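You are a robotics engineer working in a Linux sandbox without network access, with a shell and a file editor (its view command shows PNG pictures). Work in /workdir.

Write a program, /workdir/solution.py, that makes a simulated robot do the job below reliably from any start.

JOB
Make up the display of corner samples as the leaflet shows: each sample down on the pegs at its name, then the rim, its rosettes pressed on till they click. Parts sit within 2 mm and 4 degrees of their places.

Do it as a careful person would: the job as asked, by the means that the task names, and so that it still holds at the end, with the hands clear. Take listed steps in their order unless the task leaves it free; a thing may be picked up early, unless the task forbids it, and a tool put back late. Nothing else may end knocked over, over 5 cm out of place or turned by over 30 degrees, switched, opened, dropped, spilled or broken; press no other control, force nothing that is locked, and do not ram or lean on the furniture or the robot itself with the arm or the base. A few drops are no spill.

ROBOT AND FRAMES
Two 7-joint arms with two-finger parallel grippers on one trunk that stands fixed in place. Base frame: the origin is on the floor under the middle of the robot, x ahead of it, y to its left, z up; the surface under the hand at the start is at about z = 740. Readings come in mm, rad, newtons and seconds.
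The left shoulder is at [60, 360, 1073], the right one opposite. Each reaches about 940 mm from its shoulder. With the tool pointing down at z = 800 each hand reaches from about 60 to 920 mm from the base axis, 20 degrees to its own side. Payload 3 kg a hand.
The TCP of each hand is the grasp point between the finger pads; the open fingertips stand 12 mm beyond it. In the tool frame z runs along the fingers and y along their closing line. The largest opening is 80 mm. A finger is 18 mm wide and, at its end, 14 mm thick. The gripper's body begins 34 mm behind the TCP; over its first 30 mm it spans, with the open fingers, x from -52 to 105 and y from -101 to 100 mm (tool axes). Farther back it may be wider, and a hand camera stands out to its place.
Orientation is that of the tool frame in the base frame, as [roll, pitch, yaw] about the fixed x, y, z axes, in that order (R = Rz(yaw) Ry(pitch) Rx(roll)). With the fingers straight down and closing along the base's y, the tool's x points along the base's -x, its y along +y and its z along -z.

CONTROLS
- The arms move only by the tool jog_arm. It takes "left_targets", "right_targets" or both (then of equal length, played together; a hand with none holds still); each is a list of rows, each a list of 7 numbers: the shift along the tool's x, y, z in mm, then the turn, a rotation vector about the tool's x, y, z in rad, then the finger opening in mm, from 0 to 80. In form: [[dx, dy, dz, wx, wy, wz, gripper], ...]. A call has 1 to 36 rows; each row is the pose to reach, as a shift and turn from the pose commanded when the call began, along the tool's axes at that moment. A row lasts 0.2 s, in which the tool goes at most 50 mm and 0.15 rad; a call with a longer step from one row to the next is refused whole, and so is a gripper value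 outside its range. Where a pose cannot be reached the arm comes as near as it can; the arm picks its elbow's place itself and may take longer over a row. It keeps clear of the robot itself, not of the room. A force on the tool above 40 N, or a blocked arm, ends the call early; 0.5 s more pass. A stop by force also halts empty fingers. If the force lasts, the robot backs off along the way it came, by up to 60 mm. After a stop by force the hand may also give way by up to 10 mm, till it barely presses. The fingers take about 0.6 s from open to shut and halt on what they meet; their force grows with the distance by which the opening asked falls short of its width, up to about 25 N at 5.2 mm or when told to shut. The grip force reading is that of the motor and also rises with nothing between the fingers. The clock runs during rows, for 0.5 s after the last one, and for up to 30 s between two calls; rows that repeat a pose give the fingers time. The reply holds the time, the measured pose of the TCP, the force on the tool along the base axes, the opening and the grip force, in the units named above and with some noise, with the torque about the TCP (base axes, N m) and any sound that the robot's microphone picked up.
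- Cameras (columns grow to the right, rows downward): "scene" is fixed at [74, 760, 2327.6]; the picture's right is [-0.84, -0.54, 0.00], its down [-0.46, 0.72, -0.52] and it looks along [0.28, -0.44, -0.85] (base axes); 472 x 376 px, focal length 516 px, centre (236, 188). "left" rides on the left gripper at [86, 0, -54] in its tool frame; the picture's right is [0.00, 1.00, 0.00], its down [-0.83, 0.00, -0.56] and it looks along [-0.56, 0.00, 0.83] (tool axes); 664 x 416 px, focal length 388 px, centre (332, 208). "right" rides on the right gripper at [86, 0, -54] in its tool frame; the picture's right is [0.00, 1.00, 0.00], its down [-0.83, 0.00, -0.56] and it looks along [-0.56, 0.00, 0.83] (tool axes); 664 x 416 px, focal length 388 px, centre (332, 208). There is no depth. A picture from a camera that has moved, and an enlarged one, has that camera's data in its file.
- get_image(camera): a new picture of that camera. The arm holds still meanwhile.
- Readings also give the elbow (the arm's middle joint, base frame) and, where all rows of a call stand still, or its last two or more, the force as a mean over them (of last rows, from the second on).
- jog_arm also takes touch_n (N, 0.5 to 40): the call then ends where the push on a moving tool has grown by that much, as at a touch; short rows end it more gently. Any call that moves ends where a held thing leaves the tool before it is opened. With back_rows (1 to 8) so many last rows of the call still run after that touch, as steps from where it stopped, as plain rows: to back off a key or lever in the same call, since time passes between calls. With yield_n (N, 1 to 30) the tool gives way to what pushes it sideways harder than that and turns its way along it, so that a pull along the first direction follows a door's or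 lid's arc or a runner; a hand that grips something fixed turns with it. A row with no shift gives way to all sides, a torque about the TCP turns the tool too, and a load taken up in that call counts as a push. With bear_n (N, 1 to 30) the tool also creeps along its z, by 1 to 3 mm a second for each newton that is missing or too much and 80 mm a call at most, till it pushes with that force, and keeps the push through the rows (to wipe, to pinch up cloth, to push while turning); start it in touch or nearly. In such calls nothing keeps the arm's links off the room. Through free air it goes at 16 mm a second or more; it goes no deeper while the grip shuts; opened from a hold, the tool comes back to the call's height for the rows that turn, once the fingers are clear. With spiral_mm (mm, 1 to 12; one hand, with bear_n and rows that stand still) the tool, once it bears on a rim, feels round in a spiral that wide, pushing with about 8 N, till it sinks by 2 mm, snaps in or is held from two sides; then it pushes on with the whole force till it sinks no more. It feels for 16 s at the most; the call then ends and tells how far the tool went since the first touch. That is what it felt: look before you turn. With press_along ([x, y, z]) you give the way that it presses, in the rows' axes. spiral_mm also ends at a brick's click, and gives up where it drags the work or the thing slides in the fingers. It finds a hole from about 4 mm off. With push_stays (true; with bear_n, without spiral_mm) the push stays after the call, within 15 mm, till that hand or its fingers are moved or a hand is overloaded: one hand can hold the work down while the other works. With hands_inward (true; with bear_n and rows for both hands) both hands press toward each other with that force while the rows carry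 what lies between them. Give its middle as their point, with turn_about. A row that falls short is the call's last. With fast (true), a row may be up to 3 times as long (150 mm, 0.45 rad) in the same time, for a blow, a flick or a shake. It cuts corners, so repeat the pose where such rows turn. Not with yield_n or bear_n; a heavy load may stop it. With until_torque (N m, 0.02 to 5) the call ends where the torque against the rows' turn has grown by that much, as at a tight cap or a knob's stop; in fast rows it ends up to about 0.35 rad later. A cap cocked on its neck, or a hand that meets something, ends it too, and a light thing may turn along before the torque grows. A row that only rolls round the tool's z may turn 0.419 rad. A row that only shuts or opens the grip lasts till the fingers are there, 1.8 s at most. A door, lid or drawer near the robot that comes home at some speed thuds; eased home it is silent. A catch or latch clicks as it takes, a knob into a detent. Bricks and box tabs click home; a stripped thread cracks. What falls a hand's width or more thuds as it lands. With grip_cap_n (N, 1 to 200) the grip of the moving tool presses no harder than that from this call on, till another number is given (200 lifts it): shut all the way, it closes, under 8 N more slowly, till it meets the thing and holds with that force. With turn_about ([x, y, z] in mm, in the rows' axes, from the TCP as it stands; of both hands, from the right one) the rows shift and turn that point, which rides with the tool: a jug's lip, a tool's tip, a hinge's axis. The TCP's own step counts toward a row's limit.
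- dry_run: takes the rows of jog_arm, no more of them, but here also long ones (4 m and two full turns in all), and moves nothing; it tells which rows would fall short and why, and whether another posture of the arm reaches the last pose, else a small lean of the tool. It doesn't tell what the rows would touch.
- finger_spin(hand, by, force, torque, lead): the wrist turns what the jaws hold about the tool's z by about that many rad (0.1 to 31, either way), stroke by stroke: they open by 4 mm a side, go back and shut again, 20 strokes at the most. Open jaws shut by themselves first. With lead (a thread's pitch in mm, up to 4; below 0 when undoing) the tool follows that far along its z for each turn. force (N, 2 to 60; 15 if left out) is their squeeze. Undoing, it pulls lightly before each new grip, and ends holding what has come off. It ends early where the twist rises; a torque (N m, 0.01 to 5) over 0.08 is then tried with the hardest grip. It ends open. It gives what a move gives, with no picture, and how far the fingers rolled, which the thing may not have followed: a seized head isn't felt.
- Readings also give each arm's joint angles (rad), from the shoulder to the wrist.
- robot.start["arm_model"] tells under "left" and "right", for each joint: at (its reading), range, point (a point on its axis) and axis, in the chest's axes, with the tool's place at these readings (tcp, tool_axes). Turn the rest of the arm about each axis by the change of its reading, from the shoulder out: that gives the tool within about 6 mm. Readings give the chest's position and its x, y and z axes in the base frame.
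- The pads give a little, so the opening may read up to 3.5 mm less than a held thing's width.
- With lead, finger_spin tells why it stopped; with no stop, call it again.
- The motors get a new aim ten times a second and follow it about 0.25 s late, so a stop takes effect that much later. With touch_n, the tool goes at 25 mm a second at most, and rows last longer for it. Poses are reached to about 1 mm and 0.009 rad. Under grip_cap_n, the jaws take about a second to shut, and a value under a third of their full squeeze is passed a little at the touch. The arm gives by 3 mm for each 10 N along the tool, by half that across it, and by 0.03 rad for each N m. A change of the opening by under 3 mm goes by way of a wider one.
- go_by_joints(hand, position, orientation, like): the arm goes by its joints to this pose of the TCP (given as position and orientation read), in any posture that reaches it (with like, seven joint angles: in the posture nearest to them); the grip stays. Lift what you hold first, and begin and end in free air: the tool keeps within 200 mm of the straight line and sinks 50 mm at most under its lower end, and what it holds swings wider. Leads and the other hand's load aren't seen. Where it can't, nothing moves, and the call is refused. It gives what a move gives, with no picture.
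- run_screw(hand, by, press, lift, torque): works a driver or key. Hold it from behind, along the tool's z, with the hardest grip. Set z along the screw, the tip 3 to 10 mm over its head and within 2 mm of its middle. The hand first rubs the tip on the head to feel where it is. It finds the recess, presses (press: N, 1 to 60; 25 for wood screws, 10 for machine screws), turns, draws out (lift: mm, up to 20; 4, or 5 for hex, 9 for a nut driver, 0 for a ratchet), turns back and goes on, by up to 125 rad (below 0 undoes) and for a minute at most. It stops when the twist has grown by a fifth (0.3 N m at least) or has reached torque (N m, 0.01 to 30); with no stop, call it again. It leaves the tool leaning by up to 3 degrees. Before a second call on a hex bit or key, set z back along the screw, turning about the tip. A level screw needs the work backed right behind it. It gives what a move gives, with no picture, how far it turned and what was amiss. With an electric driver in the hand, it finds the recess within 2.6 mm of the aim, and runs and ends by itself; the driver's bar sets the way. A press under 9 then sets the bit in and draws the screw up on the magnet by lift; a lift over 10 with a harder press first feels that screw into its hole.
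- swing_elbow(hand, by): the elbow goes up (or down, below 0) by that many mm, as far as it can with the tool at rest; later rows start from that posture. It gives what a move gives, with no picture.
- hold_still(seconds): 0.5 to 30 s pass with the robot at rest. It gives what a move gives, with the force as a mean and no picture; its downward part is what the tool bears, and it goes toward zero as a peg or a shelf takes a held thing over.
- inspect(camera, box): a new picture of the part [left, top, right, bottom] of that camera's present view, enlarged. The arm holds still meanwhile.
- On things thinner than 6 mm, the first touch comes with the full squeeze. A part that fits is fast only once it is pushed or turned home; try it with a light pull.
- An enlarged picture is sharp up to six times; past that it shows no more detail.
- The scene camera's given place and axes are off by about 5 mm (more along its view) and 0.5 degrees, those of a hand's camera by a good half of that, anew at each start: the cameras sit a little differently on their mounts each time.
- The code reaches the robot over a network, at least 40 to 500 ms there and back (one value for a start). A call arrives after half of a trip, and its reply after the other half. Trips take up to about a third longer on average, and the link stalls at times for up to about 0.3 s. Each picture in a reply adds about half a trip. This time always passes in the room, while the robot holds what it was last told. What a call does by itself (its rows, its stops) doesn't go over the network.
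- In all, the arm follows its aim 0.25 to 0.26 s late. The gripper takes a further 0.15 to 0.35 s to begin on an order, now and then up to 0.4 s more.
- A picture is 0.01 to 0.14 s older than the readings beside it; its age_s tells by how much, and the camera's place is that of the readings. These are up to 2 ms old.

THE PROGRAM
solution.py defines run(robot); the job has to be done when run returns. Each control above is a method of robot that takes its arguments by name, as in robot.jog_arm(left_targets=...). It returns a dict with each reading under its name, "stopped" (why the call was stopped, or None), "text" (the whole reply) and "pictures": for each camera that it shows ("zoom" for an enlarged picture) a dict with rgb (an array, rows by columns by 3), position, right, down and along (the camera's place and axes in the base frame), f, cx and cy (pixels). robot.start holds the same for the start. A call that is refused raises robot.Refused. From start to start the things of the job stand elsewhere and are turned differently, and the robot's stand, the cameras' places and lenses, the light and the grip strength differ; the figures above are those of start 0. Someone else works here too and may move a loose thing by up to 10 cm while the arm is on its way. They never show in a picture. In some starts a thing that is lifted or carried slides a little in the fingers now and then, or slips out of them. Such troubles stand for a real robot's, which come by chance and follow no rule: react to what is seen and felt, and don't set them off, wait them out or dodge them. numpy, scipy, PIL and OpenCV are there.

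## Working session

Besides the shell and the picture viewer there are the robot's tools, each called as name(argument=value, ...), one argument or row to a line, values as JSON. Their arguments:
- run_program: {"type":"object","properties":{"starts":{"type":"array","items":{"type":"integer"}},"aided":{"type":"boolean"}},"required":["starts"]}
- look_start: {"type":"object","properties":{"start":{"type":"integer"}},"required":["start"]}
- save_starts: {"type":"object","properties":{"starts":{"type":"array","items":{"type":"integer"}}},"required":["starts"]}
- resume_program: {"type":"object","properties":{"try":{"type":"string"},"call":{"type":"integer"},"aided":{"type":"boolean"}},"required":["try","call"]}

Start 0 reads:
time_s: 0.0
left_position: [521.1, 243.1, 1068.1]
left_orientation: [-3.141, 0.0, 3.141]
left_contact_force: [0.0, 0.0, 0.8]
left_ft_torque: [0.02, 0.04, -0.01]
left_finger_gap: 80.0
left_gripper_force: 0.2
left_joint angles: [0.155, -0.209, 0.089, 2.313, 0.021, 1.038, 0.232]
left_elbow: [72.6, 351.3, 1400.2]
right_position: [532.0, -192.7, 1060.3]
right_orientation: [3.141, 0.0, -3.142]
right_contact_force: [0.4, 0.2, -0.4]
right_ft_torque: [-0.01, -0.01, -0.01]
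right_finger_gap: 80.0
right_gripper_force: 0.0
right_joint angles: [0.246, -0.127, 0.091, 2.246, 0.014, 1.023, 0.33]
right_elbow: [97.7, -343.7, 1396.2]
chest position: [-0.1, 0.1, 1072.9]
chest axes: [[1.0, 0.0004, 0.0], [-0.0004, 1.0, 0.0], [0.0, 0.0, 1.0]]
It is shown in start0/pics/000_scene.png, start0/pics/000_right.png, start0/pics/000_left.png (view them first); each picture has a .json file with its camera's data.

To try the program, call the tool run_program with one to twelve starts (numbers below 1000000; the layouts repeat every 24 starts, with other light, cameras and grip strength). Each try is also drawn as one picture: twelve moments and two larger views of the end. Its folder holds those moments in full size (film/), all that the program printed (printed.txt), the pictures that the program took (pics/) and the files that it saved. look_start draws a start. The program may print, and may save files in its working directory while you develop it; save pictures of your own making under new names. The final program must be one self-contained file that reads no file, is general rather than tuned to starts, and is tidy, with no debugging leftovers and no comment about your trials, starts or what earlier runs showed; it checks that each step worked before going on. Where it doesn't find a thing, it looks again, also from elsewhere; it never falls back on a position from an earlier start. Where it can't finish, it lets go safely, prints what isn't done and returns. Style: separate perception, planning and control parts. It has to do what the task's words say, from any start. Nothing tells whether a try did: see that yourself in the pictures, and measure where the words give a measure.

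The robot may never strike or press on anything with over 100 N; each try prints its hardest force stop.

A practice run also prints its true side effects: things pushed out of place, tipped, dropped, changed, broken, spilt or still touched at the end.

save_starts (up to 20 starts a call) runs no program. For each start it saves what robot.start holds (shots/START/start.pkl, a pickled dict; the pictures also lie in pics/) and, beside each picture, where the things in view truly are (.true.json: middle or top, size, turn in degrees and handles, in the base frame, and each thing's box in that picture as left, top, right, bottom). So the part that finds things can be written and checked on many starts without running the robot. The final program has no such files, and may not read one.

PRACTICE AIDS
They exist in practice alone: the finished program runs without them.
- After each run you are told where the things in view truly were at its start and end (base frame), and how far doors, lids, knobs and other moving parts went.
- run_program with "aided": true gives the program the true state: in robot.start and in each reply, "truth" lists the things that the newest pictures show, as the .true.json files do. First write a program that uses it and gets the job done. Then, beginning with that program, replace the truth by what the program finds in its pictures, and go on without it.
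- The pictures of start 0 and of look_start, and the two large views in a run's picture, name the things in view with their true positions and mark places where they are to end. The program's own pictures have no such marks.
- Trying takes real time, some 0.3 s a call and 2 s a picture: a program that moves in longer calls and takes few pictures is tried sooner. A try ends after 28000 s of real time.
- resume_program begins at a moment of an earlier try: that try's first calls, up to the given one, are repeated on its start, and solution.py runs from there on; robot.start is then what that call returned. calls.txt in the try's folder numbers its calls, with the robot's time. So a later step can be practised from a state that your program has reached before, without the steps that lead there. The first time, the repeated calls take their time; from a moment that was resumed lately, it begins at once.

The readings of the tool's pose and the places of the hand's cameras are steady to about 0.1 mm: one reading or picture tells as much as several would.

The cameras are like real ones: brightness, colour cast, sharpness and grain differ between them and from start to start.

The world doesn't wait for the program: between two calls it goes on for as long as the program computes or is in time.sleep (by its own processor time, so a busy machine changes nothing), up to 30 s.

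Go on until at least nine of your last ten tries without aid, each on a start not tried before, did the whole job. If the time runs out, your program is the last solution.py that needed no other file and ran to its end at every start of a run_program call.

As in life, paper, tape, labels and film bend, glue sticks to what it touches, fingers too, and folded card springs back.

```bash
cd /workdir; ls -laR . | head -50; for f in start0/pics/*.json; do echo $f; cat $f; echo; done; nproc; free -g; python3 -V
```

```text
.:
total 16
drwxr-xr-x  4 agent agent 4096 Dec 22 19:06 .
drwxr-xr-x 22 root  root  4096 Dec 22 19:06 ..
drwxr-xr-x  2 agent agent 4096 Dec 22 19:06 pics
drwxr-xr-x  3 agent agent 4096 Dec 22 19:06 start0

./pics:
total 8
drwxr-xr-x 2 agent agent 4096 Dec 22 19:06 .
drwxr-xr-x 4 agent agent 4096 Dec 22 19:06 ..

./start0:
total 12
drwxr-xr-x 3 agent agent 4096 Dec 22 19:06 .
drwxr-xr-x 4 agent agent 4096 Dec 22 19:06 ..
drwxr-xr-x 2 agent agent 4096 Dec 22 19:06 pics

./start0/pics:
total 1052
drwxr-xr-x 2 agent agent   4096 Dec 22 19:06 .
drwxr-xr-x 3 agent agent   4096 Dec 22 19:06 ..
-rw-r--r-- 1 agent agent    195 Jan  1  1970 000_left.json
-rw-r--r-- 1 agent agent 378628 Jan  1  1970 000_left.png
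-rw-r--r-- 1 agent agent    196 Jan  1  1970 000_right.json
-rw-r--r-- 1 agent agent 390119 Jan  1  1970 000_right.png
-rw-r--r-- 1 agent agent    194 Jan  1  1970 000_scene.json
-rw-r--r-- 1 agent agent 280883 Jan  1  1970 000_scene.png
start0/pics/000_left.json
{"position": [436.5, 242.7, 1122.4], "right": [-0.0004, 1.0, -0.0005], "down": [0.8276, 0.0007, 0.5613], "along": [0.5613, -0.0002, -0.8276], "f": 388.2, "cx": 332.0, "cy": 208.0, "age_s": 0.128}
start0/pics/000_right.json
{"position": [445.8, -192.3, 1115.1], "right": [-0.0002, 1.0, -0.0005], "down": [0.8275, 0.0005, 0.5614], "along": [0.5614, -0.0002, -0.8275], "f": 388.2, "cx": 332.0, "cy": 208.0, "age_s": 0.105}
start0/pics/000_scene.json
{"position": [74.0, 760.0, 2327.6], "right": [-0.844, -0.5363, 0.0], "down": [-0.457, 0.7193, -0.5233], "along": [0.2806, -0.4416, -0.8522], "f": 516.5, "cx": 236.0, "cy": 188.0, "age_s": 0.106}
2
               total        used        free      shared  buff/cache   available
Mem:               3           0           3           0           0           3
Swap:              0           0           0
Python 3.13.15
```

View /workdir/start0/pics/000_scene.png

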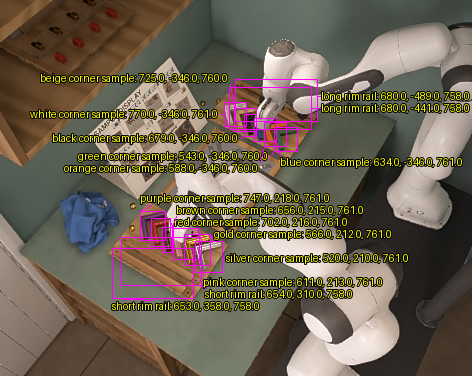

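View /workdir/start0/pics/000_right.png

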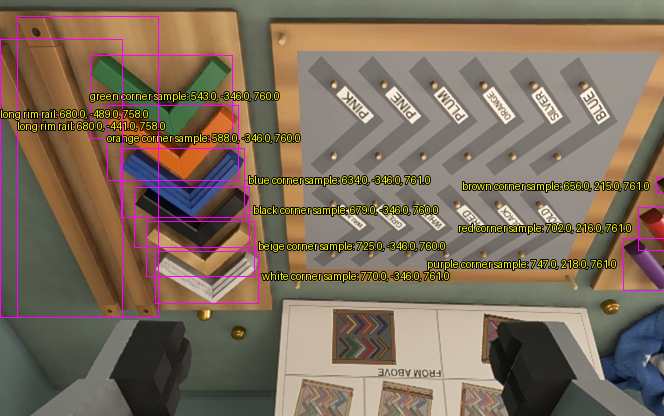

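View /workdir/start0/pics/000_left.png

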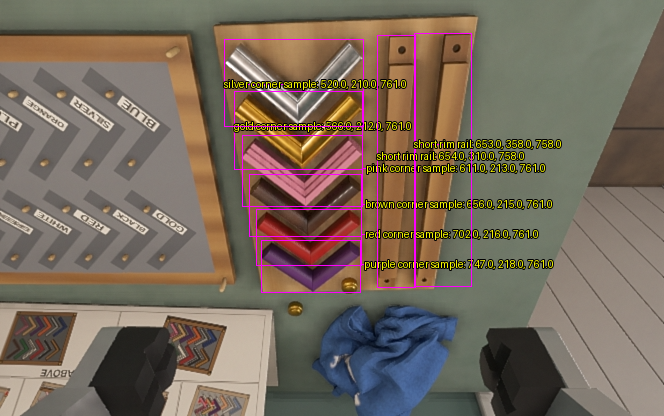

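save_starts(
  starts=[0,1,2,3,4,5,6,7,8,9,10,11],
)

```text
shots/0: start.pkl, pics/000_scene.true.json, pics/000_right.true.json, pics/000_left.true.json
shots/1: start.pkl, pics/000_scene.true.json, pics/000_right.true.json, pics/000_left.true.json
shots/2: start.pkl, pics/000_scene.true.json, pics/000_right.true.json, pics/000_left.true.json
shots/3: start.pkl, pics/000_scene.true.json, pics/000_right.true.json, pics/000_left.true.json
shots/4: start.pkl, pics/000_scene.true.json, pics/000_right.true.json, pics/000_left.true.json
shots/5: start.pkl, pics/000_scene.true.json, pics/000_right.true.json, pics/000_left.true.json
shots/6: start.pkl, pics/000_scene.true.json, pics/000_right.true.json, pics/000_left.true.json
shots/7: start.pkl, pics/000_scene.true.json, pics/000_right.true.json, pics/000_left.true.json
shots/8: start.pkl, pics/000_scene.true.json, pics/000_right.true.json, pics/000_left.true.json
shots/9: start.pkl, pics/000_scene.true.json, pics/000_right.true.json, pics/000_left.true.json
shots/10: start.pkl, pics/000_scene.true.json, pics/000_right.true.json, pics/000_left.true.json
shots/11: start.pkl, pics/000_scene.true.json, pics/000_right.true.json, pics/000_left.true.json
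```

look_start(
  start=1,
)

```text
time_s: 0.0
left_position: [556.7, 266.8, 1037.1]
left_orientation: [3.141, 0.0, -3.141]
left_contact_force: [0.2, -0.1, 1.3]
left_ft_torque: [-0.02, 0.02, -0.01]
left_finger_gap: 79.8
left_gripper_force: 0.1
left_joint angles: [0.089, -0.087, 0.096, 2.264, 0.01, 0.965, 0.178]
left_elbow: [108.9, 345.6, 1394.3]
right_position: [508.8, -213.8, 1000.6]
right_orientation: [-3.142, 0.0, -3.14]
right_contact_force: [-0.9, 0.1, -0.8]
right_ft_torque: [0.02, 0.0, -0.02]
right_finger_gap: 79.9
right_gripper_force: 0.1
right_joint angles: [0.229, -0.133, 0.086, 2.419, 0.016, 0.855, 0.304]
right_elbow: [97.6, -343.9, 1396.0]
chest position: [0.0, 0.1, 1072.9]
chest axes: [[1.0, 0.0004, 0.0], [-0.0004, 1.0, 0.0], [0.0, 0.0, 1.0]]
pictures: runs/002_start1/pics/000_scene.png, runs/002_start1/pics/000_right.png, runs/002_start1/pics/000_left.png
```

```bash
cd /workdir; ls -R shots/0 runs; cat shots/0/pics/000_scene.true.json; echo; cat shots/0/pics/000_right.true.json; python3 -c "
import pickle
d=pickle.load(open('shots/0/start.pkl','rb'))
for k,v in d.items():
    if k=='pictures':
        for c,p in v.items(): print(c,{a:(b if a!='rgb' else b.shape) for a,b in p.items()})
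    else: print(k,v)
"; pip list 2>/dev/null; fc-list | head
```

```text
runs:
002_start1

runs/002_start1:
pics

runs/002_start1/pics:
000_left.json
000_left.png
000_right.json
000_right.png
000_scene.json
000_scene.png

shots/0:
pics
start.pkl

shots/0/pics:
000_left.json
000_left.png
000_left.true.json
000_right.json
000_right.png
000_right.true.json
000_scene.json
000_scene.png
000_scene.true.json
{"time_s": 0.0, "things": [{"name": "gold corner sample", "centre": [566.0, 212.0, 761.0], "size": [85.0, 85.0, 20.0], "yaw": 137.0, "tilt": 0, "foot_top_z": [751.0, 771.0], "box": [184, 234, 210, 265]}, {"name": "black corner sample", "centre": [679.0, -346.0, 760.0], "size": [85.0, 85.0, 18.0], "yaw": 135.0, "tilt": 0, "foot_top_z": [751.0, 768.0], "box": [244, 114, 256, 136]}, {"name": "red corner sample", "centre": [702.0, 216.0, 761.0], "size": [85.0, 85.0, 20.0], "yaw": 137.0, "tilt": 0, "foot_top_z": [751.0, 771.0], "box": [151, 218, 170, 246]}, {"name": "white corner sample", "centre": [770.0, -346.0, 761.0], "size": [85.0, 85.0, 20.0], "yaw": 135.0, "tilt": 0, "foot_top_z": [751.0, 771.0], "box": [224, 102, 246, 126]}, {"name": "green corner sample", "centre": [543.0, -346.0, 760.0], "size": [85.0, 85.0, 18.0], "yaw": 135.0, "tilt": 0, "foot_top_z": [751.0, 768.0], "box": [274, 127, 297, 151]}, {"name": "brown corner sample", "centre": [656.0, 215.0, 761.0], "size": [85.0, 85.0, 20.0], "yaw": 137.0, "tilt": 0, "foot_top_z": [751.0, 771.0], "box": [162, 227, 172, 252]}, {"name": "blue corner sample", "centre": [634.0, -346.0, 761.0], "size": [85.0, 85.0, 20.0], "yaw": 135.0, "tilt": 0, "foot_top_z": [751.0, 771.0], "box": [254, 118, 276, 141]}, {"name": "silver corner sample", "centre": [520.0, 210.0, 761.0], "size": [85.0, 85.0, 20.0], "yaw": 137.0, "tilt": 0, "foot_top_z":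 [751.0, 771.0], "box": [195, 241, 222, 272]}, {"name": "orange corner sample", "centre": [588.0, -346.0, 760.0], "size": [85.0, 85.0, 18.0], "yaw": 135.0, "tilt": 0, "foot_top_z": [751.0, 768.0], "box": [264, 122, 286, 146]}, {"name": "purple corner sample", "centre": [747.0, 218.0, 761.0], "size": [85.0, 85.0, 20.0], "yaw": 137.0, "tilt": 0, "foot_top_z": [751.0, 771.0], "box": [140, 211, 165, 240]}, {"name": "beige corner sample", "centre": [725.0, -346.0, 760.0], "size": [85.0, 85.0, 18.0], "yaw": 135.0, "tilt": 0, "foot_top_z": [751.0, 768.0], "box": [234, 108, 256, 131]}, {"name": "pink corner sample", "centre": [611.0, 213.0, 761.0], "size": [85.0, 85.0, 20.0], "yaw": 137.0, "tilt": 0, "foot_top_z": [751.0, 771.0], "box": [173, 228, 199, 259]}, {"name": "short rim rail", "centre": [654.0, 310.0, 758.0], "size": [304.0, 22.0, 14.0], "yaw": 2.0, "tilt": 0, "foot_top_z": [751.0, 765.0], "box": [121, 237, 201, 285]}, {"name": "long rim rail", "centre": [680.0, -441.0, 758.0], "size": [364.0, 22.0, 14.0], "yaw": 0.0, "tilt": 0, "foot_top_z": [751.0, 765.0], "box": [229, 87, 311, 129]}, {"name": "short rim rail", "centre": [653.0, 358.0, 758.0], "size": [304.0, 22.0, 14.0], "yaw": 2.0, "tilt": 0, "foot_top_z": [751.0, 765.0], "box": [112, 248, 193, 298]}, {"name": "long rim rail", "centre": [680.0, -489.0, 758.0], "size": [364.0, 22.0, 14.0], "yaw": 0.0, "tilt": 0, "foot_top_z": [751.0, 765.0], "box": [235, 79, 317, 121]}]}
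{"time_s": 0.0, "things": [{"name": "gold corner sample", "centre": [566.0, 212.0, 761.0], "size": [85.0, 85.0, 20.0], "yaw": 137.0, "tilt": 0, "foot_top_z": [751.0, 771.0]}, {"name": "black corner sample", "centre": [679.0, -346.0, 760.0], "size": [85.0, 85.0, 18.0], "yaw": 135.0, "tilt": 0, "foot_top_z": [751.0, 768.0], "box": [134, 187, 249, 247]}, {"name": "red corner sample", "centre": [702.0, 216.0, 761.0], "size": [85.0, 85.0, 20.0], "yaw": 137.0, "tilt": 0, "foot_top_z": [751.0, 771.0], "box": [638, 207, 664, 250]}, {"name": "white corner sample", "centre": [770.0, -346.0, 761.0], "size": [85.0, 85.0, 20.0], "yaw": 135.0, "tilt": 0, "foot_top_z": [751.0, 771.0], "box": [155, 251, 258, 303]}, {"name": "green corner sample", "centre": [543.0, -346.0, 760.0], "size": [85.0, 85.0, 18.0], "yaw": 135.0, "tilt": 0, "foot_top_z": [751.0, 768.0], "box": [90, 55, 232, 138]}, {"name": "brown corner sample", "centre": [656.0, 215.0, 761.0], "size": [85.0, 85.0, 20.0], "yaw": 137.0, "tilt": 0, "foot_top_z": [751.0, 771.0], "box": [656, 177, 664, 193]}, {"name": "blue corner sample", "centre": [634.0, -346.0, 761.0], "size": [85.0, 85.0, 20.0], "yaw": 135.0, "tilt": 0, "foot_top_z": [751.0, 771.0], "box": [121, 148, 244, 217]}, {"name": "silver corner sample", "centre": [520.0, 210.0, 761.0], "size": [85.0, 85.0, 20.0], "yaw": 137.0, "tilt": 0, "foot_top_z": [751.0, 771.0]}, {"name": "orange corner sample", "centre": [588.0, -346.0, 760.0], "size": [85.0, 85.0, 18.0], "yaw": 135.0, "tilt": 0, "foot_top_z": [751.0, 768.0], "box": [107, 105, 238, 180]}, {"name": "purple corner sample", "centre": [747.0, 218.0, 761.0], "size": [85.0, 85.0, 20.0], "yaw": 137.0, "tilt": 0, "foot_top_z": [751.0, 771.0], "box": [623, 238, 664, 290]}, {"name": "beige corner sample", "centre": [725.0,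 -346.0, 760.0], "size": [85.0, 85.0, 18.0], "yaw": 135.0, "tilt": 0, "foot_top_z": [751.0, 768.0], "box": [146, 221, 254, 276]}, {"name": "pink corner sample", "centre": [611.0, 213.0, 761.0], "size": [85.0, 85.0, 20.0], "yaw": 137.0, "tilt": 0, "foot_top_z": [751.0, 771.0]}, {"name": "short rim rail", "centre": [654.0, 310.0, 758.0], "size": [304.0, 22.0, 14.0], "yaw": 2.0, "tilt": 0, "foot_top_z": [751.0, 765.0]}, {"name": "long rim rail", "centre": [680.0, -441.0, 758.0], "size": [364.0, 22.0, 14.0], "yaw": 0.0, "tilt": 0, "foot_top_z": [751.0, 765.0], "box": [17, 16, 158, 317]}, {"name": "short rim rail", "centre": [653.0, 358.0, 758.0], "size": [304.0, 22.0, 14.0], "yaw": 2.0, "tilt": 0, "foot_top_z": [751.0, 765.0]}, {"name": "long rim rail", "centre": [680.0, -489.0, 758.0], "size": [364.0, 22.0, 14.0], "yaw": 0.0, "tilt": 0, "foot_top_z": [751.0, 765.0], "box": [0, 39, 122, 317]}]}stopped None
text time_s: 0.0
left_position: [521.1, 243.1, 1068.1]
left_orientation: [-3.141, 0.0, 3.141]
left_contact_force: [0.0, 0.0, 0.8]
left_ft_torque: [0.02, 0.04, -0.01]
left_finger_gap: 80.0
left_gripper_force: 0.2
left_joint angles: [0.155, -0.209, 0.089, 2.313, 0.021, 1.038, 0.232]
left_elbow: [72.6, 351.3, 1400.2]
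right_position: [532.0, -192.7, 1060.3]
right_orientation: [3.141, 0.0, -3.142]
right_contact_force: [0.4, 0.2, -0.4]
right_ft_torque: [-0.01, -0.01, -0.01]
right_finger_gap: 80.0
right_gripper_force: 0.0
right_joint angles: [0.246, -0.127, 0.091, 2.246, 0.014, 1.023, 0.33]
right_elbow: [97.7, -343.7, 1396.2]
chest position: [-0.1, 0.1, 1072.9]
chest axes: [[1.0, 0.0004, 0.0], [-0.0004, 1.0, 0.0], [0.0, 0.0, 1.0]]
time_s 0.0
left_position [521.1, 243.1, 1068.1]
left_orientation [-3.141, 0.0, 3.141]
left_contact_force [0.0, 0.0, 0.8]
left_ft_torque [0.02, 0.04, -0.01]
left_finger_gap 80.0
left_gripper_force 0.2
left_joint angles [0.155, -0.209, 0.089, 2.313, 0.021, 1.038, 0.232]
left_elbow [72.6, 351.3, 1400.2]
right_position [532.0, -192.7, 1060.3]
right_orientation [3.141, 0.0, -3.142]
right_contact_force [0.4, 0.2, -0.4]
right_ft_torque [-0.01, -0.01, -0.01]
right_finger_gap 80.0
right_gripper_force 0.0
right_joint angles [0.246, -0.127, 0.091, 2.246, 0.014, 1.023, 0.33]
right_elbow [97.7, -343.7, 1396.2]
chest position [-0.1, 0.1, 1072.9]
chest axes [[1.0, 0.0004, 0.0], [-0.0004, 1.0, 0.0], [0.0, 0.0, 1.0]]
scene {'position': array([  74. ,  760. , 2327.6]), 'right': array([-0.844 , -0.5363,  0.    ]), 'down': array([-0.457 ,  0.7193, -0.5233]), 'along': array([ 0.2806, -0.4416, -0.8522]), 'f': 516.5, 'cx': 236.0, 'cy': 188.0, 'age_s': 0.106, 'rgb': (376, 472, 3)}
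right {'position': array([ 445.8, -192.3, 1115.1]), 'right': array([-2.e-04,  1.e+00, -5.e-04]), 'down': array([8.275e-01, 5.000e-04, 5.614e-01]), 'along': array([ 5.614e-01, -2.000e-04, -8.275e-01]), 'f': 388.2, 'cx': 332.0, 'cy': 208.0, 'age_s': 0.105, 'rgb': (416, 664, 3)}
left {'position': array([ 436.5,  242.7, 1122.4]), 'right': array([-4.e-04,  1.e+00, -5.e-04]), 'down': array([8.276e-01, 7.000e-04, 5.613e-01]), 'along': array([ 5.613e-01, -2.000e-04, -8.276e-01]), 'f': 388.2, 'cx': 332.0, 'cy': 208.0, 'age_s': 0.128, 'rgb': (416, 664, 3)}
arm_model {'left': {'at': [0.15621, -0.20996, 0.08849, 2.31291, 0.02129, 1.03795, 0.2323], 'range': [[-2.86234, 2.86234], [-1.72788, 1.72788], [-2.86234, 2.86234], [0.10472, 3.03687], [-2.86234, 2.86234], [-0.57596, 3.12414], [-3.64774, 2.07694]], 'point': [[60.0, 360.0, 0.0], [60.0, 360.0, 0.0], [-5.0, 370.2, 309.1], [73.2, 350.5, 326.2], [435.5, 263.2, 202.2], [435.5, 263.2, 202.2], [521.2, 243.0, 95.2]], 'axis': [[0.0, 0.0, -1.0], [0.1556, 0.9878, 0.0], [0.2058, -0.0324, -0.9781], [0.2403, 0.9705, 0.0184], [-0.8383, 0.1979, 0.508], [0.2298, 0.9732, 0.0], [0.0, 0.0, 1.0]], 'slides': [False, False, False, False, False, False, False], 'tcp': [521.1, 243.0, -4.8], 'tool_axes': [[-1.0, -0.0004, 0.0], [-0.0004, 1.0, 0.0], [0.0, 0.0, -1.0]]}, 'right': {'at': [0.24696, -0.12741, 0.09093, 2.24572, 0.01361, 1.02294, 0.32952], 'range': [[-2.86234, 2.86234], [-1.72788, 1.72788], [-2.86234, 2.86234], [0.10472, 3.03687], [-2.86234, 2.86234], [-0.57596, 3.12414], [-3.64774, 2.07694]], 'point': [[60.0, -360.0, 0.0], [60.0, -360.0, 0.0], [21.1, -369.8, 313.4], [98.3, -342.6, 323.9], [448.6, -221.5, 194.2], [448.6, -221.5, 194.2], [531.9, -192.9, 87.2]], 'axis': [[0.0, 0.0, 1.0], [-0.2444, 0.9697, 0.0], [-0.1232, -0.0311, 0.9919], [-0.3306, 0.9437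, -0.0115], [0.8075, 0.2766, -0.521], [-0.324, 0.9461, 0.0], [-0.0001, 0.0, -1.0]], 'slides': [False, False, False, False, False, False, False], 'tcp': [531.9, -192.9, -12.8], 'tool_axes': [[-1.0, -0.0005, 0.0001], [-0.0005, 1.0, 0.0], [-0.0001, 0.0, -1.0]]}}bash: fc-list: command not found
```

save_starts(
  starts=[12,13,14,15,16,17,18,19,20,21,22,23],
)

```text
shots/12: start.pkl, pics/000_scene.true.json, pics/000_right.true.json, pics/000_left.true.json
shots/13: start.pkl, pics/000_scene.true.json, pics/000_right.true.json, pics/000_left.true.json
shots/14: start.pkl, pics/000_scene.true.json, pics/000_right.true.json, pics/000_left.true.json
shots/15: start.pkl, pics/000_scene.true.json, pics/000_right.true.json, pics/000_left.true.json
shots/16: start.pkl, pics/000_scene.true.json, pics/000_right.true.json, pics/000_left.true.json
shots/17: start.pkl, pics/000_scene.true.json, pics/000_right.true.json, pics/000_left.true.json
shots/18: start.pkl, pics/000_scene.true.json, pics/000_right.true.json, pics/000_left.true.json
shots/19: start.pkl, pics/000_scene.true.json, pics/000_right.true.json, pics/000_left.true.json
shots/20: start.pkl, pics/000_scene.true.json, pics/000_right.true.json, pics/000_left.true.json
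shots/21: start.pkl, pics/000_scene.true.json, pics/000_right.true.json, pics/000_left.true.json
shots/22: start.pkl, pics/000_scene.true.json, pics/000_right.true.json, pics/000_left.true.json
shots/23: start.pkl, pics/000_scene.true.json, pics/000_right.true.json, pics/000_left.true.json
```

```bash
cd /workdir; ls shots; python3 -c "
import numpy, scipy, cv2, PIL; print(numpy.__version__, scipy.__version__, cv2.__version__, PIL.__version__)"
mkdir -p dev view
cat > dev/mosaic.py <<'E'
import pickle, numpy as np, cv2, sys
from PIL import Image
def load(s): return pickle.load(open(f'/workdir/shots/{s}/start.pkl','rb'))
for g in range(6):
    rows=[]
    for s in range(g*4,g*4+4):
        d=load(s)['pictures']
        sc=cv2.resize(d['scene']['rgb'],(522,416))
        r=np.hstack([sc,d['right']['rgb'],d['left']['rgb']]).copy()
        cv2.putText(r,str(s),(5,30),0,1,(255,255,0),2)
        rows.append(r)
    Image.fromarray(np.vstack(rows)).save(f'/workdir/view/starts{g}.png')
E
python3 dev/mosaic.py
```

```text
0
1
10
11
12
13
14
15
16
17
18
19
2
20
21
22
23
3
4
5
6
7
8
9
2.3.5 1.16.1 4.12.0 12.3.0
```

View /workdir/view/starts0.png

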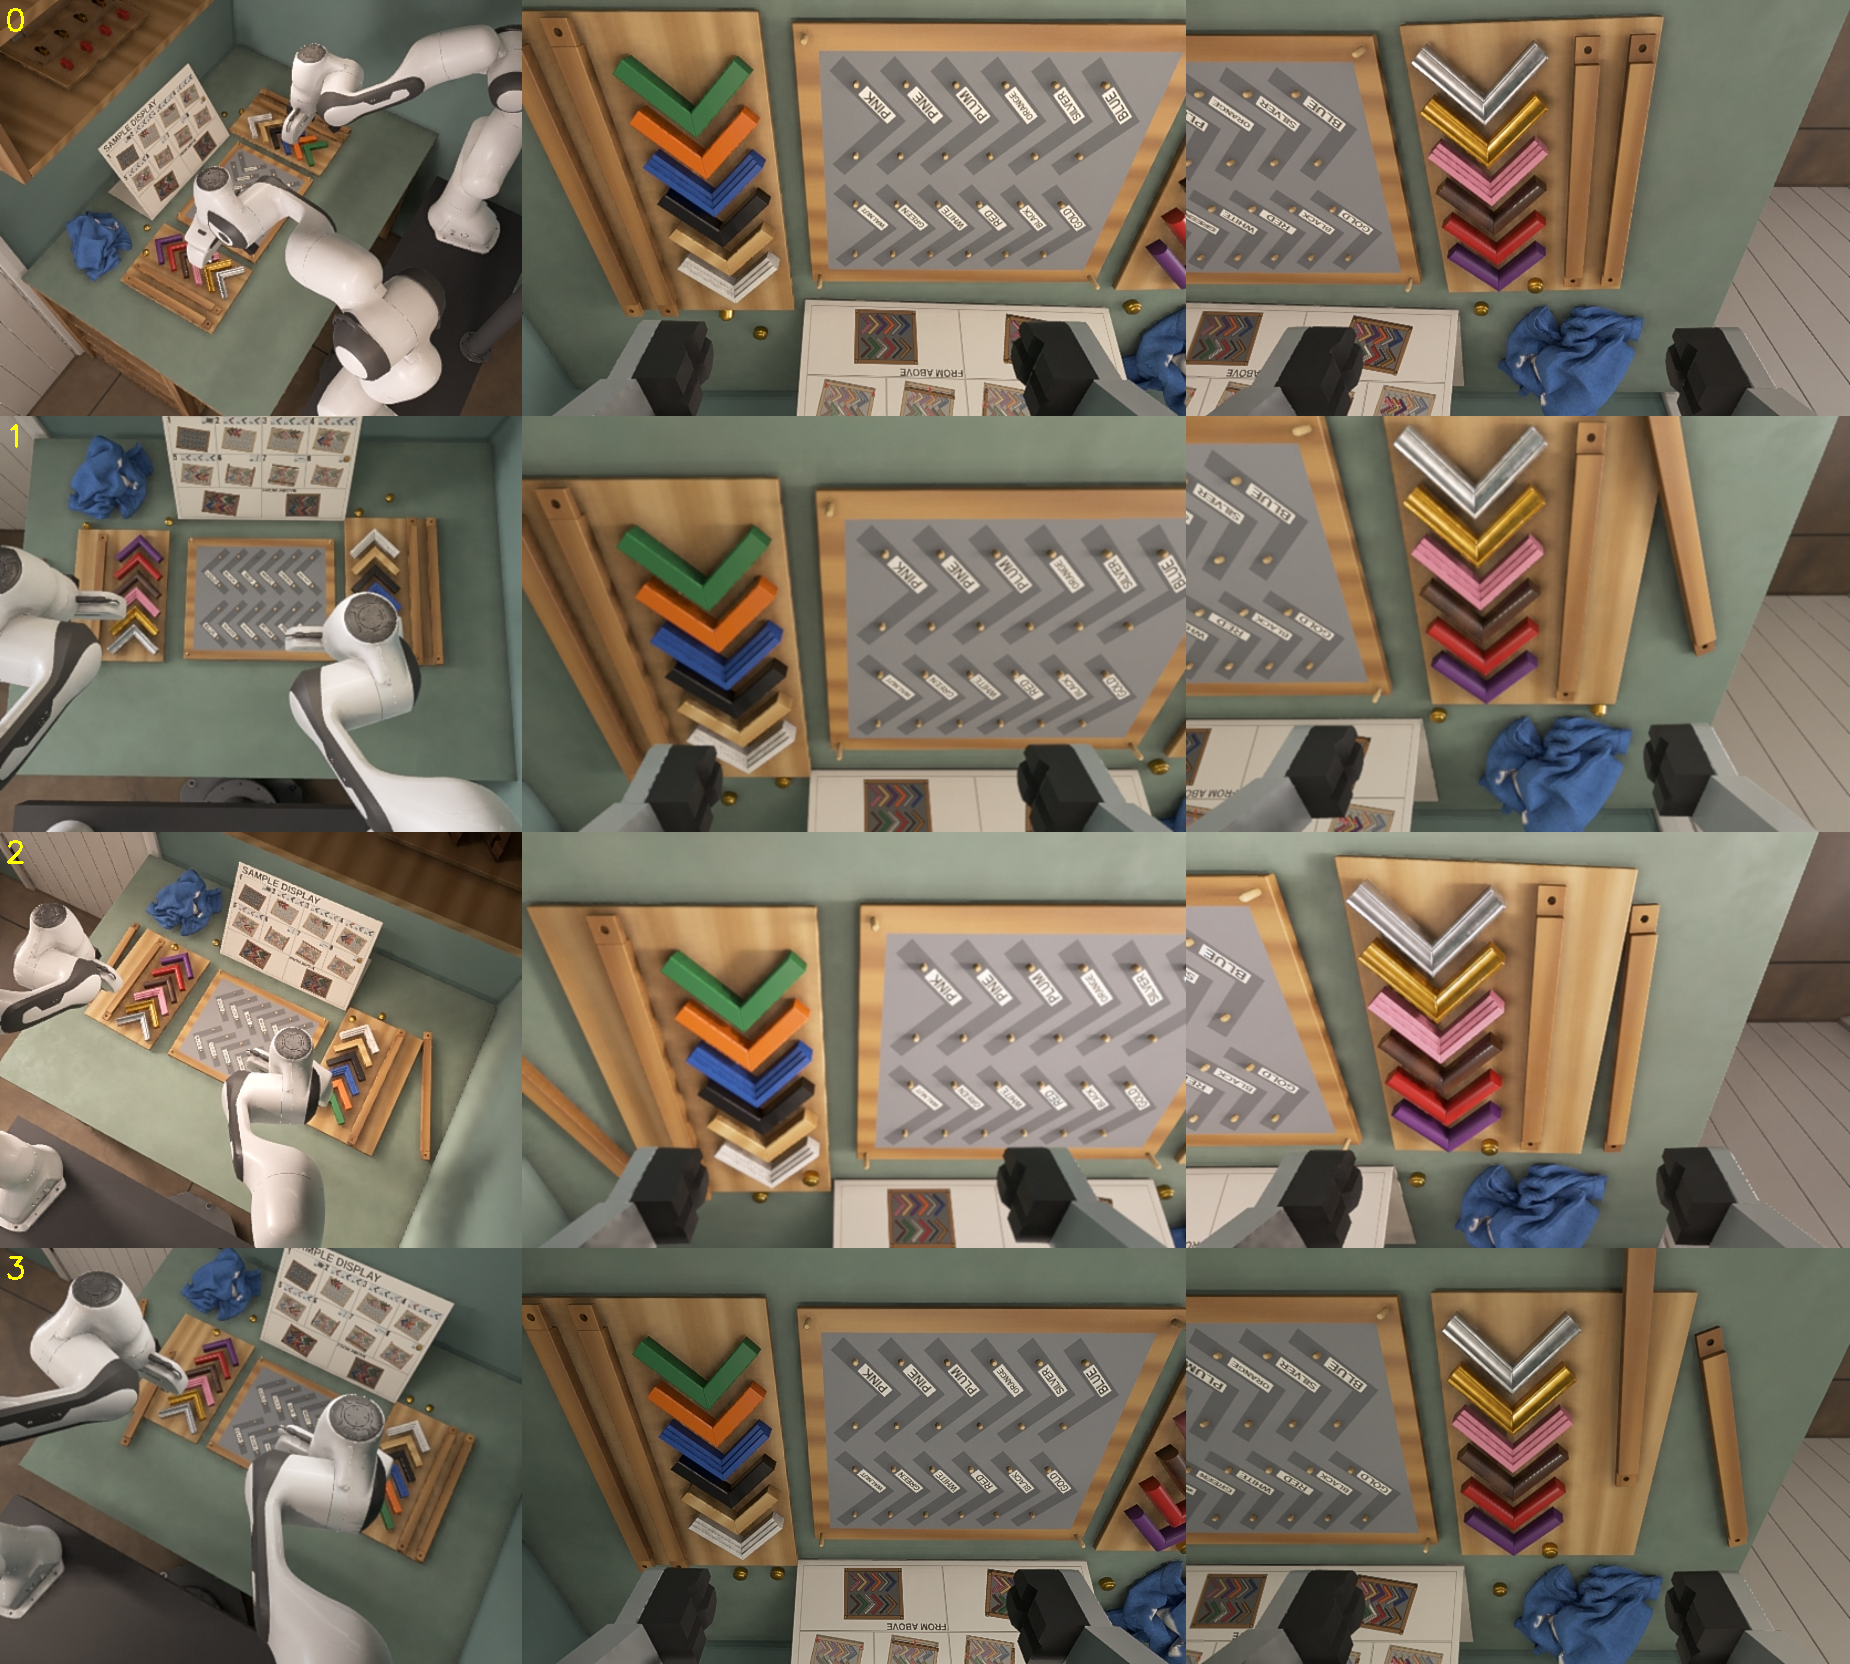

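View /workdir/view/starts1.png

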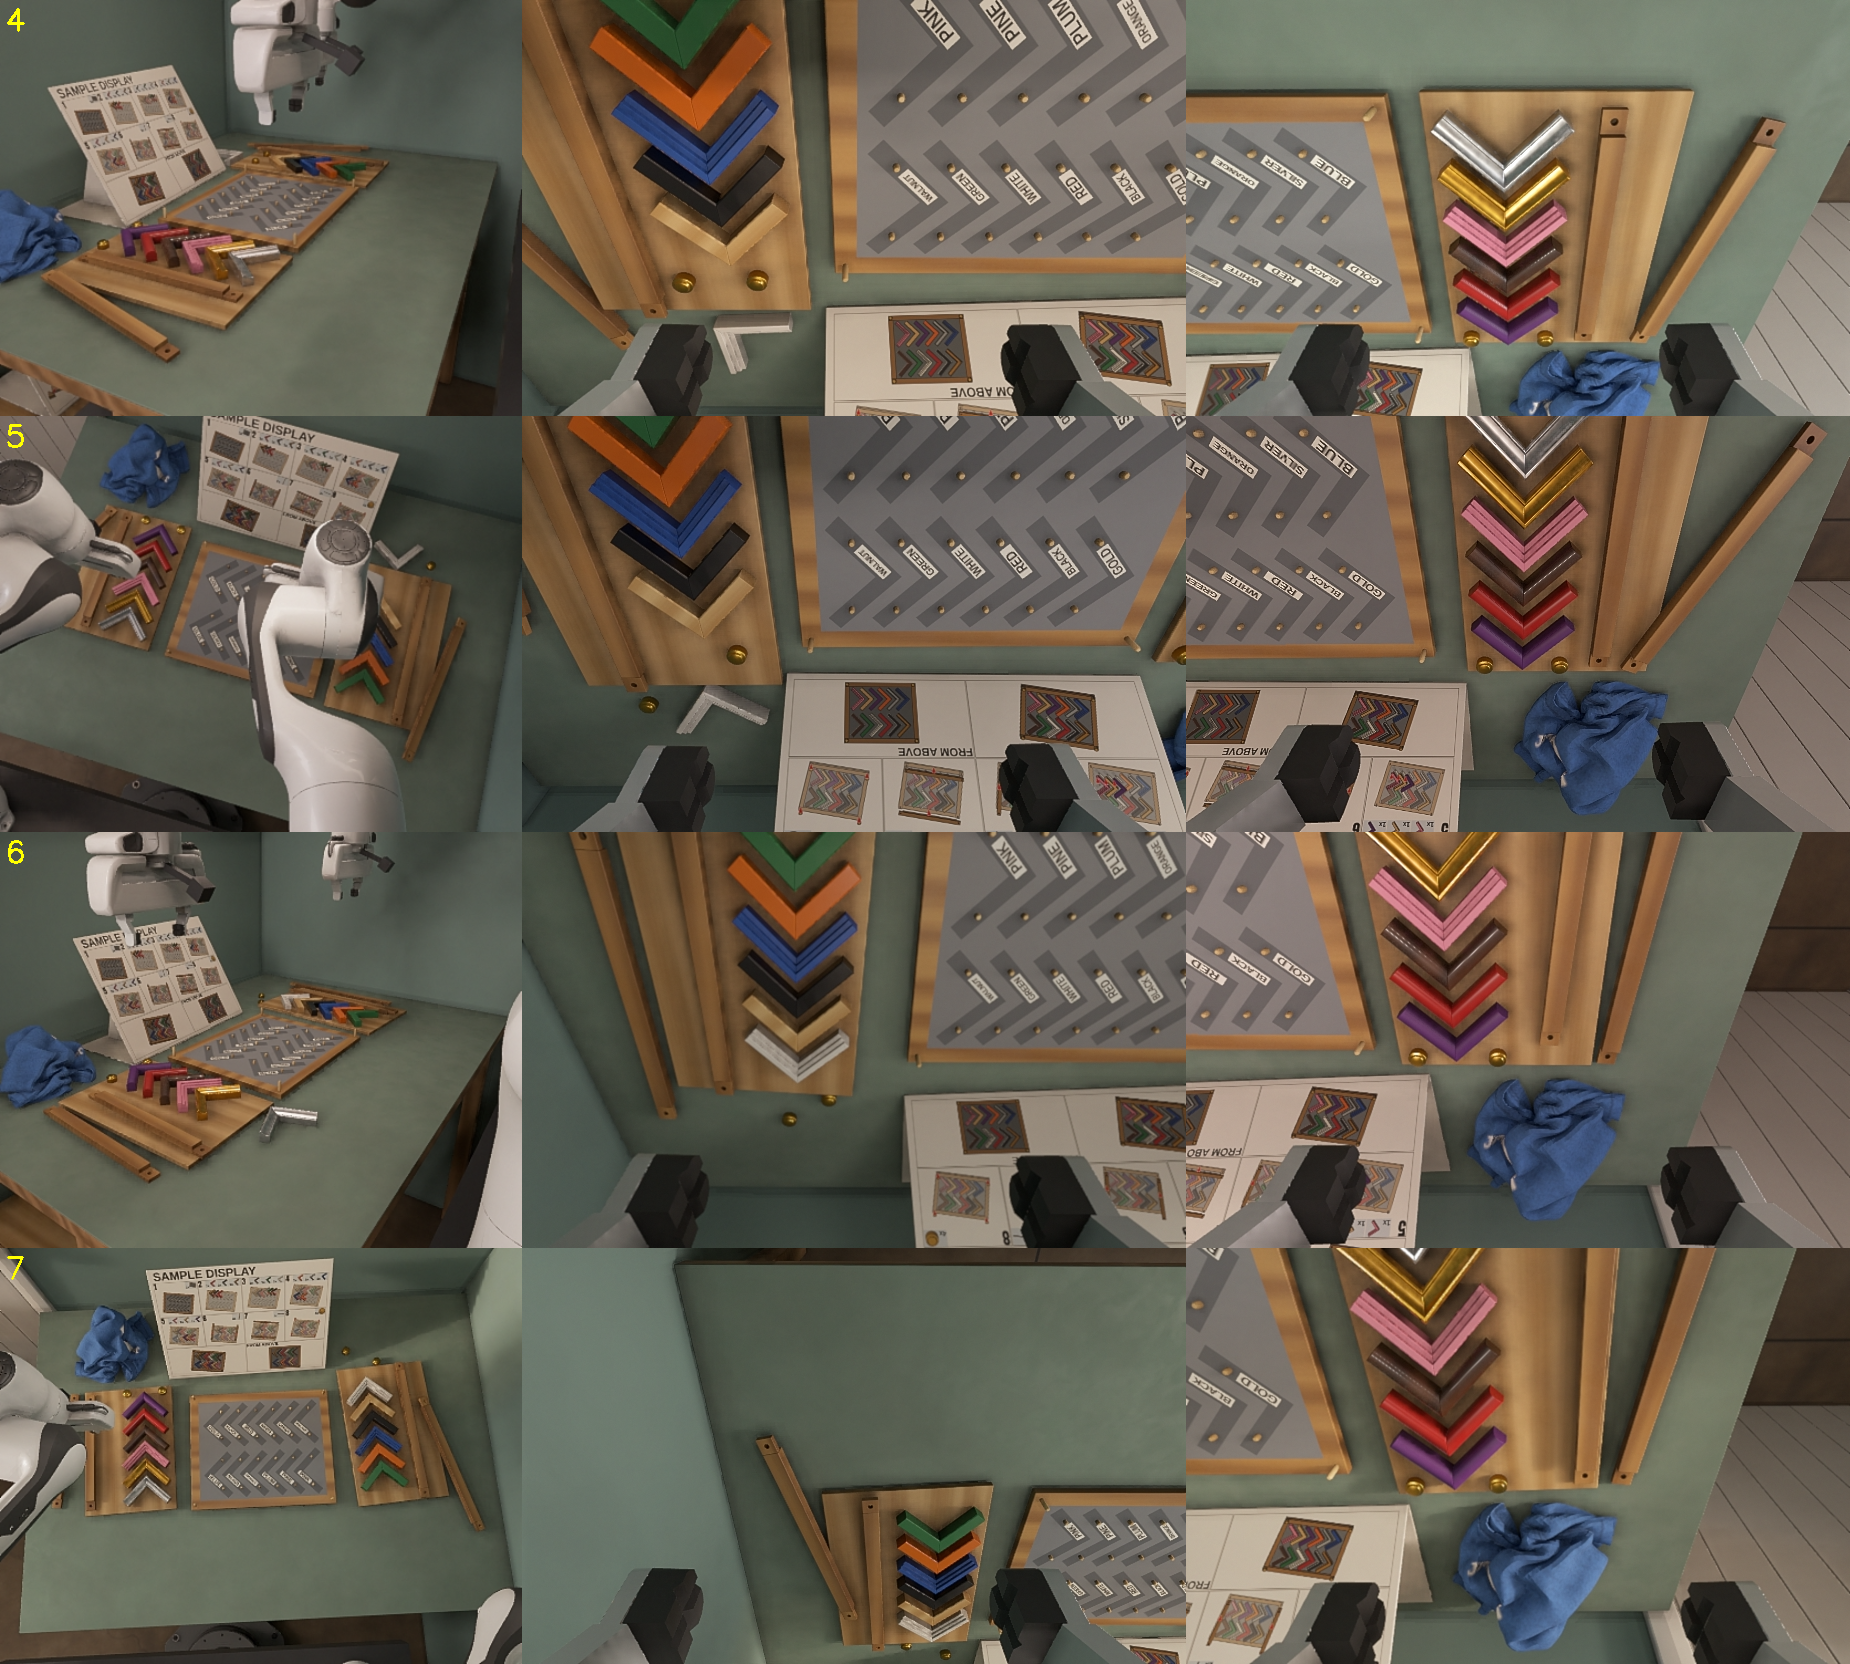

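```bash
cd /workdir; cat > dev/truth.py <<'E'
import json,glob,pickle
def truth(s):
    T=[]
    for c in ('scene','right','left'):
        for t in json.load(open(f'/workdir/shots/{s}/pics/000_{c}.true.json'))['things']:
            if not any(u['name']==t['name'] and u['centre']==t['centre'] for u in T): T.append(t)
    return T
if __name__=='__main__':
  names=set()
  for s in range(24):
    T=truth(s)
    names|={t['name'] for t in T}
    d=pickle.load(open(f'/workdir/shots/{s}/start.pkl','rb'))
    o=f'{s:2d} '
    for t in T:
        if 'rail' in t['name'] or t['name'].split()[0] in('silver','green'):
            o+=f"{t['name'][:3]}{[int(x) for x in t['centre']]}{int(t['yaw'])}{'/t%d'%t['tilt'] if t['tilt'] else ''} "
    print(o.replace(', ',','), d['chest position'][2], d['pictures']['left']['f'])
  print(names)
E
python3 dev/truth.py
```

```text
 0 gre[543,-346,760]135 sil[520,210,761]137 sho[654,310,758]2 lon[680,-441,758]0 sho[653,358,758]2 lon[680,-489,758]0  1072.9 388.2
 1 gre[543,-346,760]135 sil[524,235,761]135 sho[662,330,758]0 lon[680,-441,758]0 sho[609,427,755]-156/t6 lon[680,-489,758]0  1072.9 388.2
 2 gre[553,-252,760]135 sil[520,338,761]133 sho[662,427,758]-2 lon[691,-347,758]0 sho[680,518,747]-177 lon[734,-477,747]21  1072.9 388.2
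 3 gre[542,-346,760]135 sil[527,214,761]135 sho[556,326,758]-174 lon[680,-441,758]0 sho[675,452,747]23 lon[680,-489,758]0  1072.9 388.2
 4 gre[542,-296,760]135 sil[527,264,761]135 sho[665,359,758]0 lon[680,-391,758]0 sho[675,467,753]-14/t7 lon[758,-509,747]20  1072.9 388.2
 5 gre[542,-396,760]135 sil[531,177,761]135 sho[670,271,758]0 lon[680,-491,758]0 sho[689,374,754]-26/t6 lon[606,-562,757]-11/t14  1073.0 388.2
 6 gre[540,-363,760]131 sil[435,195,750]111 sho[679,404,747]-4 lon[670,-468,758]-4 sho[644,330,758]-3 lon[725,-564,747]-4  1073.2 388.2
 7 gre[544,-471,760]139 sil[534,124,761]137 sho[677,340,747]173 lon[688,-557,758]4 sho[666,272,758]2 lon[593,-646,755]17/t10  1072.9 388.2
 8 gre[543,-346,760]135 sil[525,271,761]131 sho[669,356,758]-4 lon[680,-441,758]0 sho[652,454,754]-22/t7 lon[742,-538,747]-178  1072.9 388.2
 9 gre[542,-346,760]135 sil[522,228,761]133 sho[662,318,758]-2 lon[680,-441,758]0 sho[664,366,758]-2 lon[669,-567,747]-6  1072.9 388.2
10 gre[542,-404,760]134 sil[523,174,761]131 sho[684,392,747]174 lon[661,-502,758]-179 sho[670,307,758]-4 lon[591,-585,754]169/t11  1073.0 388.2
11 gre[542,-346,760]135 sil[524,217,761]132 sho[666,304,758]-3 lon[680,-441,758]0 sho[669,352,758]-3 lon[643,-565,747]164  1073.1 388.2
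12 gre[542,-396,760]135 sil[520,192,761]133 sho[660,283,758]-2 lon[680,-491,758]0 sho[670,369,755]12/t9 lon[680,-539,758]0  1073.1 388.2
13 gre[543,-296,760]135 sil[527,264,761]135 sho[665,359,758]0 lon[680,-391,758]0 sho[683,478,747]12 lon[682,-533,747]-6  1073.0 388.2
14 gre[545,-366,760]138 sil[532,206,761]141 sho[658,315,758]6 lon[688,-453,758]3 sho[678,438,753]159/t5 lon[690,-501,758]3  1073.0 388.2
15 gre[542,-346,760]135 sil[525,223,761]134 sho[664,315,758]-1 lon[680,-441,758]0 sho[700,428,754]-32/t5 lon[680,-489,758]0  1072.8 388.2
16 gre[542,-396,760]135 sil[527,164,761]135 sho[665,259,758]0 lon[680,-491,758]0 sho[637,397,747]-163 lon[704,-603,752]-12/t31  1072.9 388.2
17 gre[542,-246,760]135 sil[532,321,761]133 sho[673,411,758]-2 lon[680,-341,758]0 sho[639,502,755]-163/t7 lon[621,-464,747]160  1073.1 388.2
18 gre[543,-396,760]135 sil[532,166,761]140 sho[660,273,758]5 lon[680,-491,758]0 sho[565,364,747]19 lon[810,-550,758]-2  1072.8 388.2
19 gre[453,-248,751]127/t10 sil[527,314,761]135 sho[665,409,758]0 lon[692,-358,758]0 sho[616,533,747]-170 lon[761,-461,754]-21/t6  1072.9 388.2
20 gre[547,-302,760]133 sil[527,264,761]135 sho[665,359,758]0 lon[682,-401,758]-2 sho[661,460,752]171/t32 lon[681,-449,758]-2  1073.0 388.2
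21 gre[593,-296,760]135 sil[571,265,761]136 sho[707,362,758]1 lon[730,-391,758]0 sho[657,439,755]-7/t15 lon[696,-507,753]161/t6  1072.9 388.2
22 gre[540,-260,760]134 sil[526,313,761]139 sho[657,417,758]4 lon[527,-366,758]177 sho[653,525,747]1 lon[569,-446,747]0  1072.9 388.2
23 gre[542,-246,760]135 sil[527,325,761]132 sho[670,412,758]-3 lon[614,-457,747]-175 sho[635,550,747]20 lon[695,-389,758]4  1073.1 388.2
{'blue corner sample', 'white corner sample', 'beige corner sample', 'red corner sample', 'gold corner sample', 'purple corner sample', 'black corner sample', 'brown corner sample', 'silver corner sample', 'pink corner sample', 'long rim rail', 'orange corner sample', 'green corner sample', 'short rim rail'}
```

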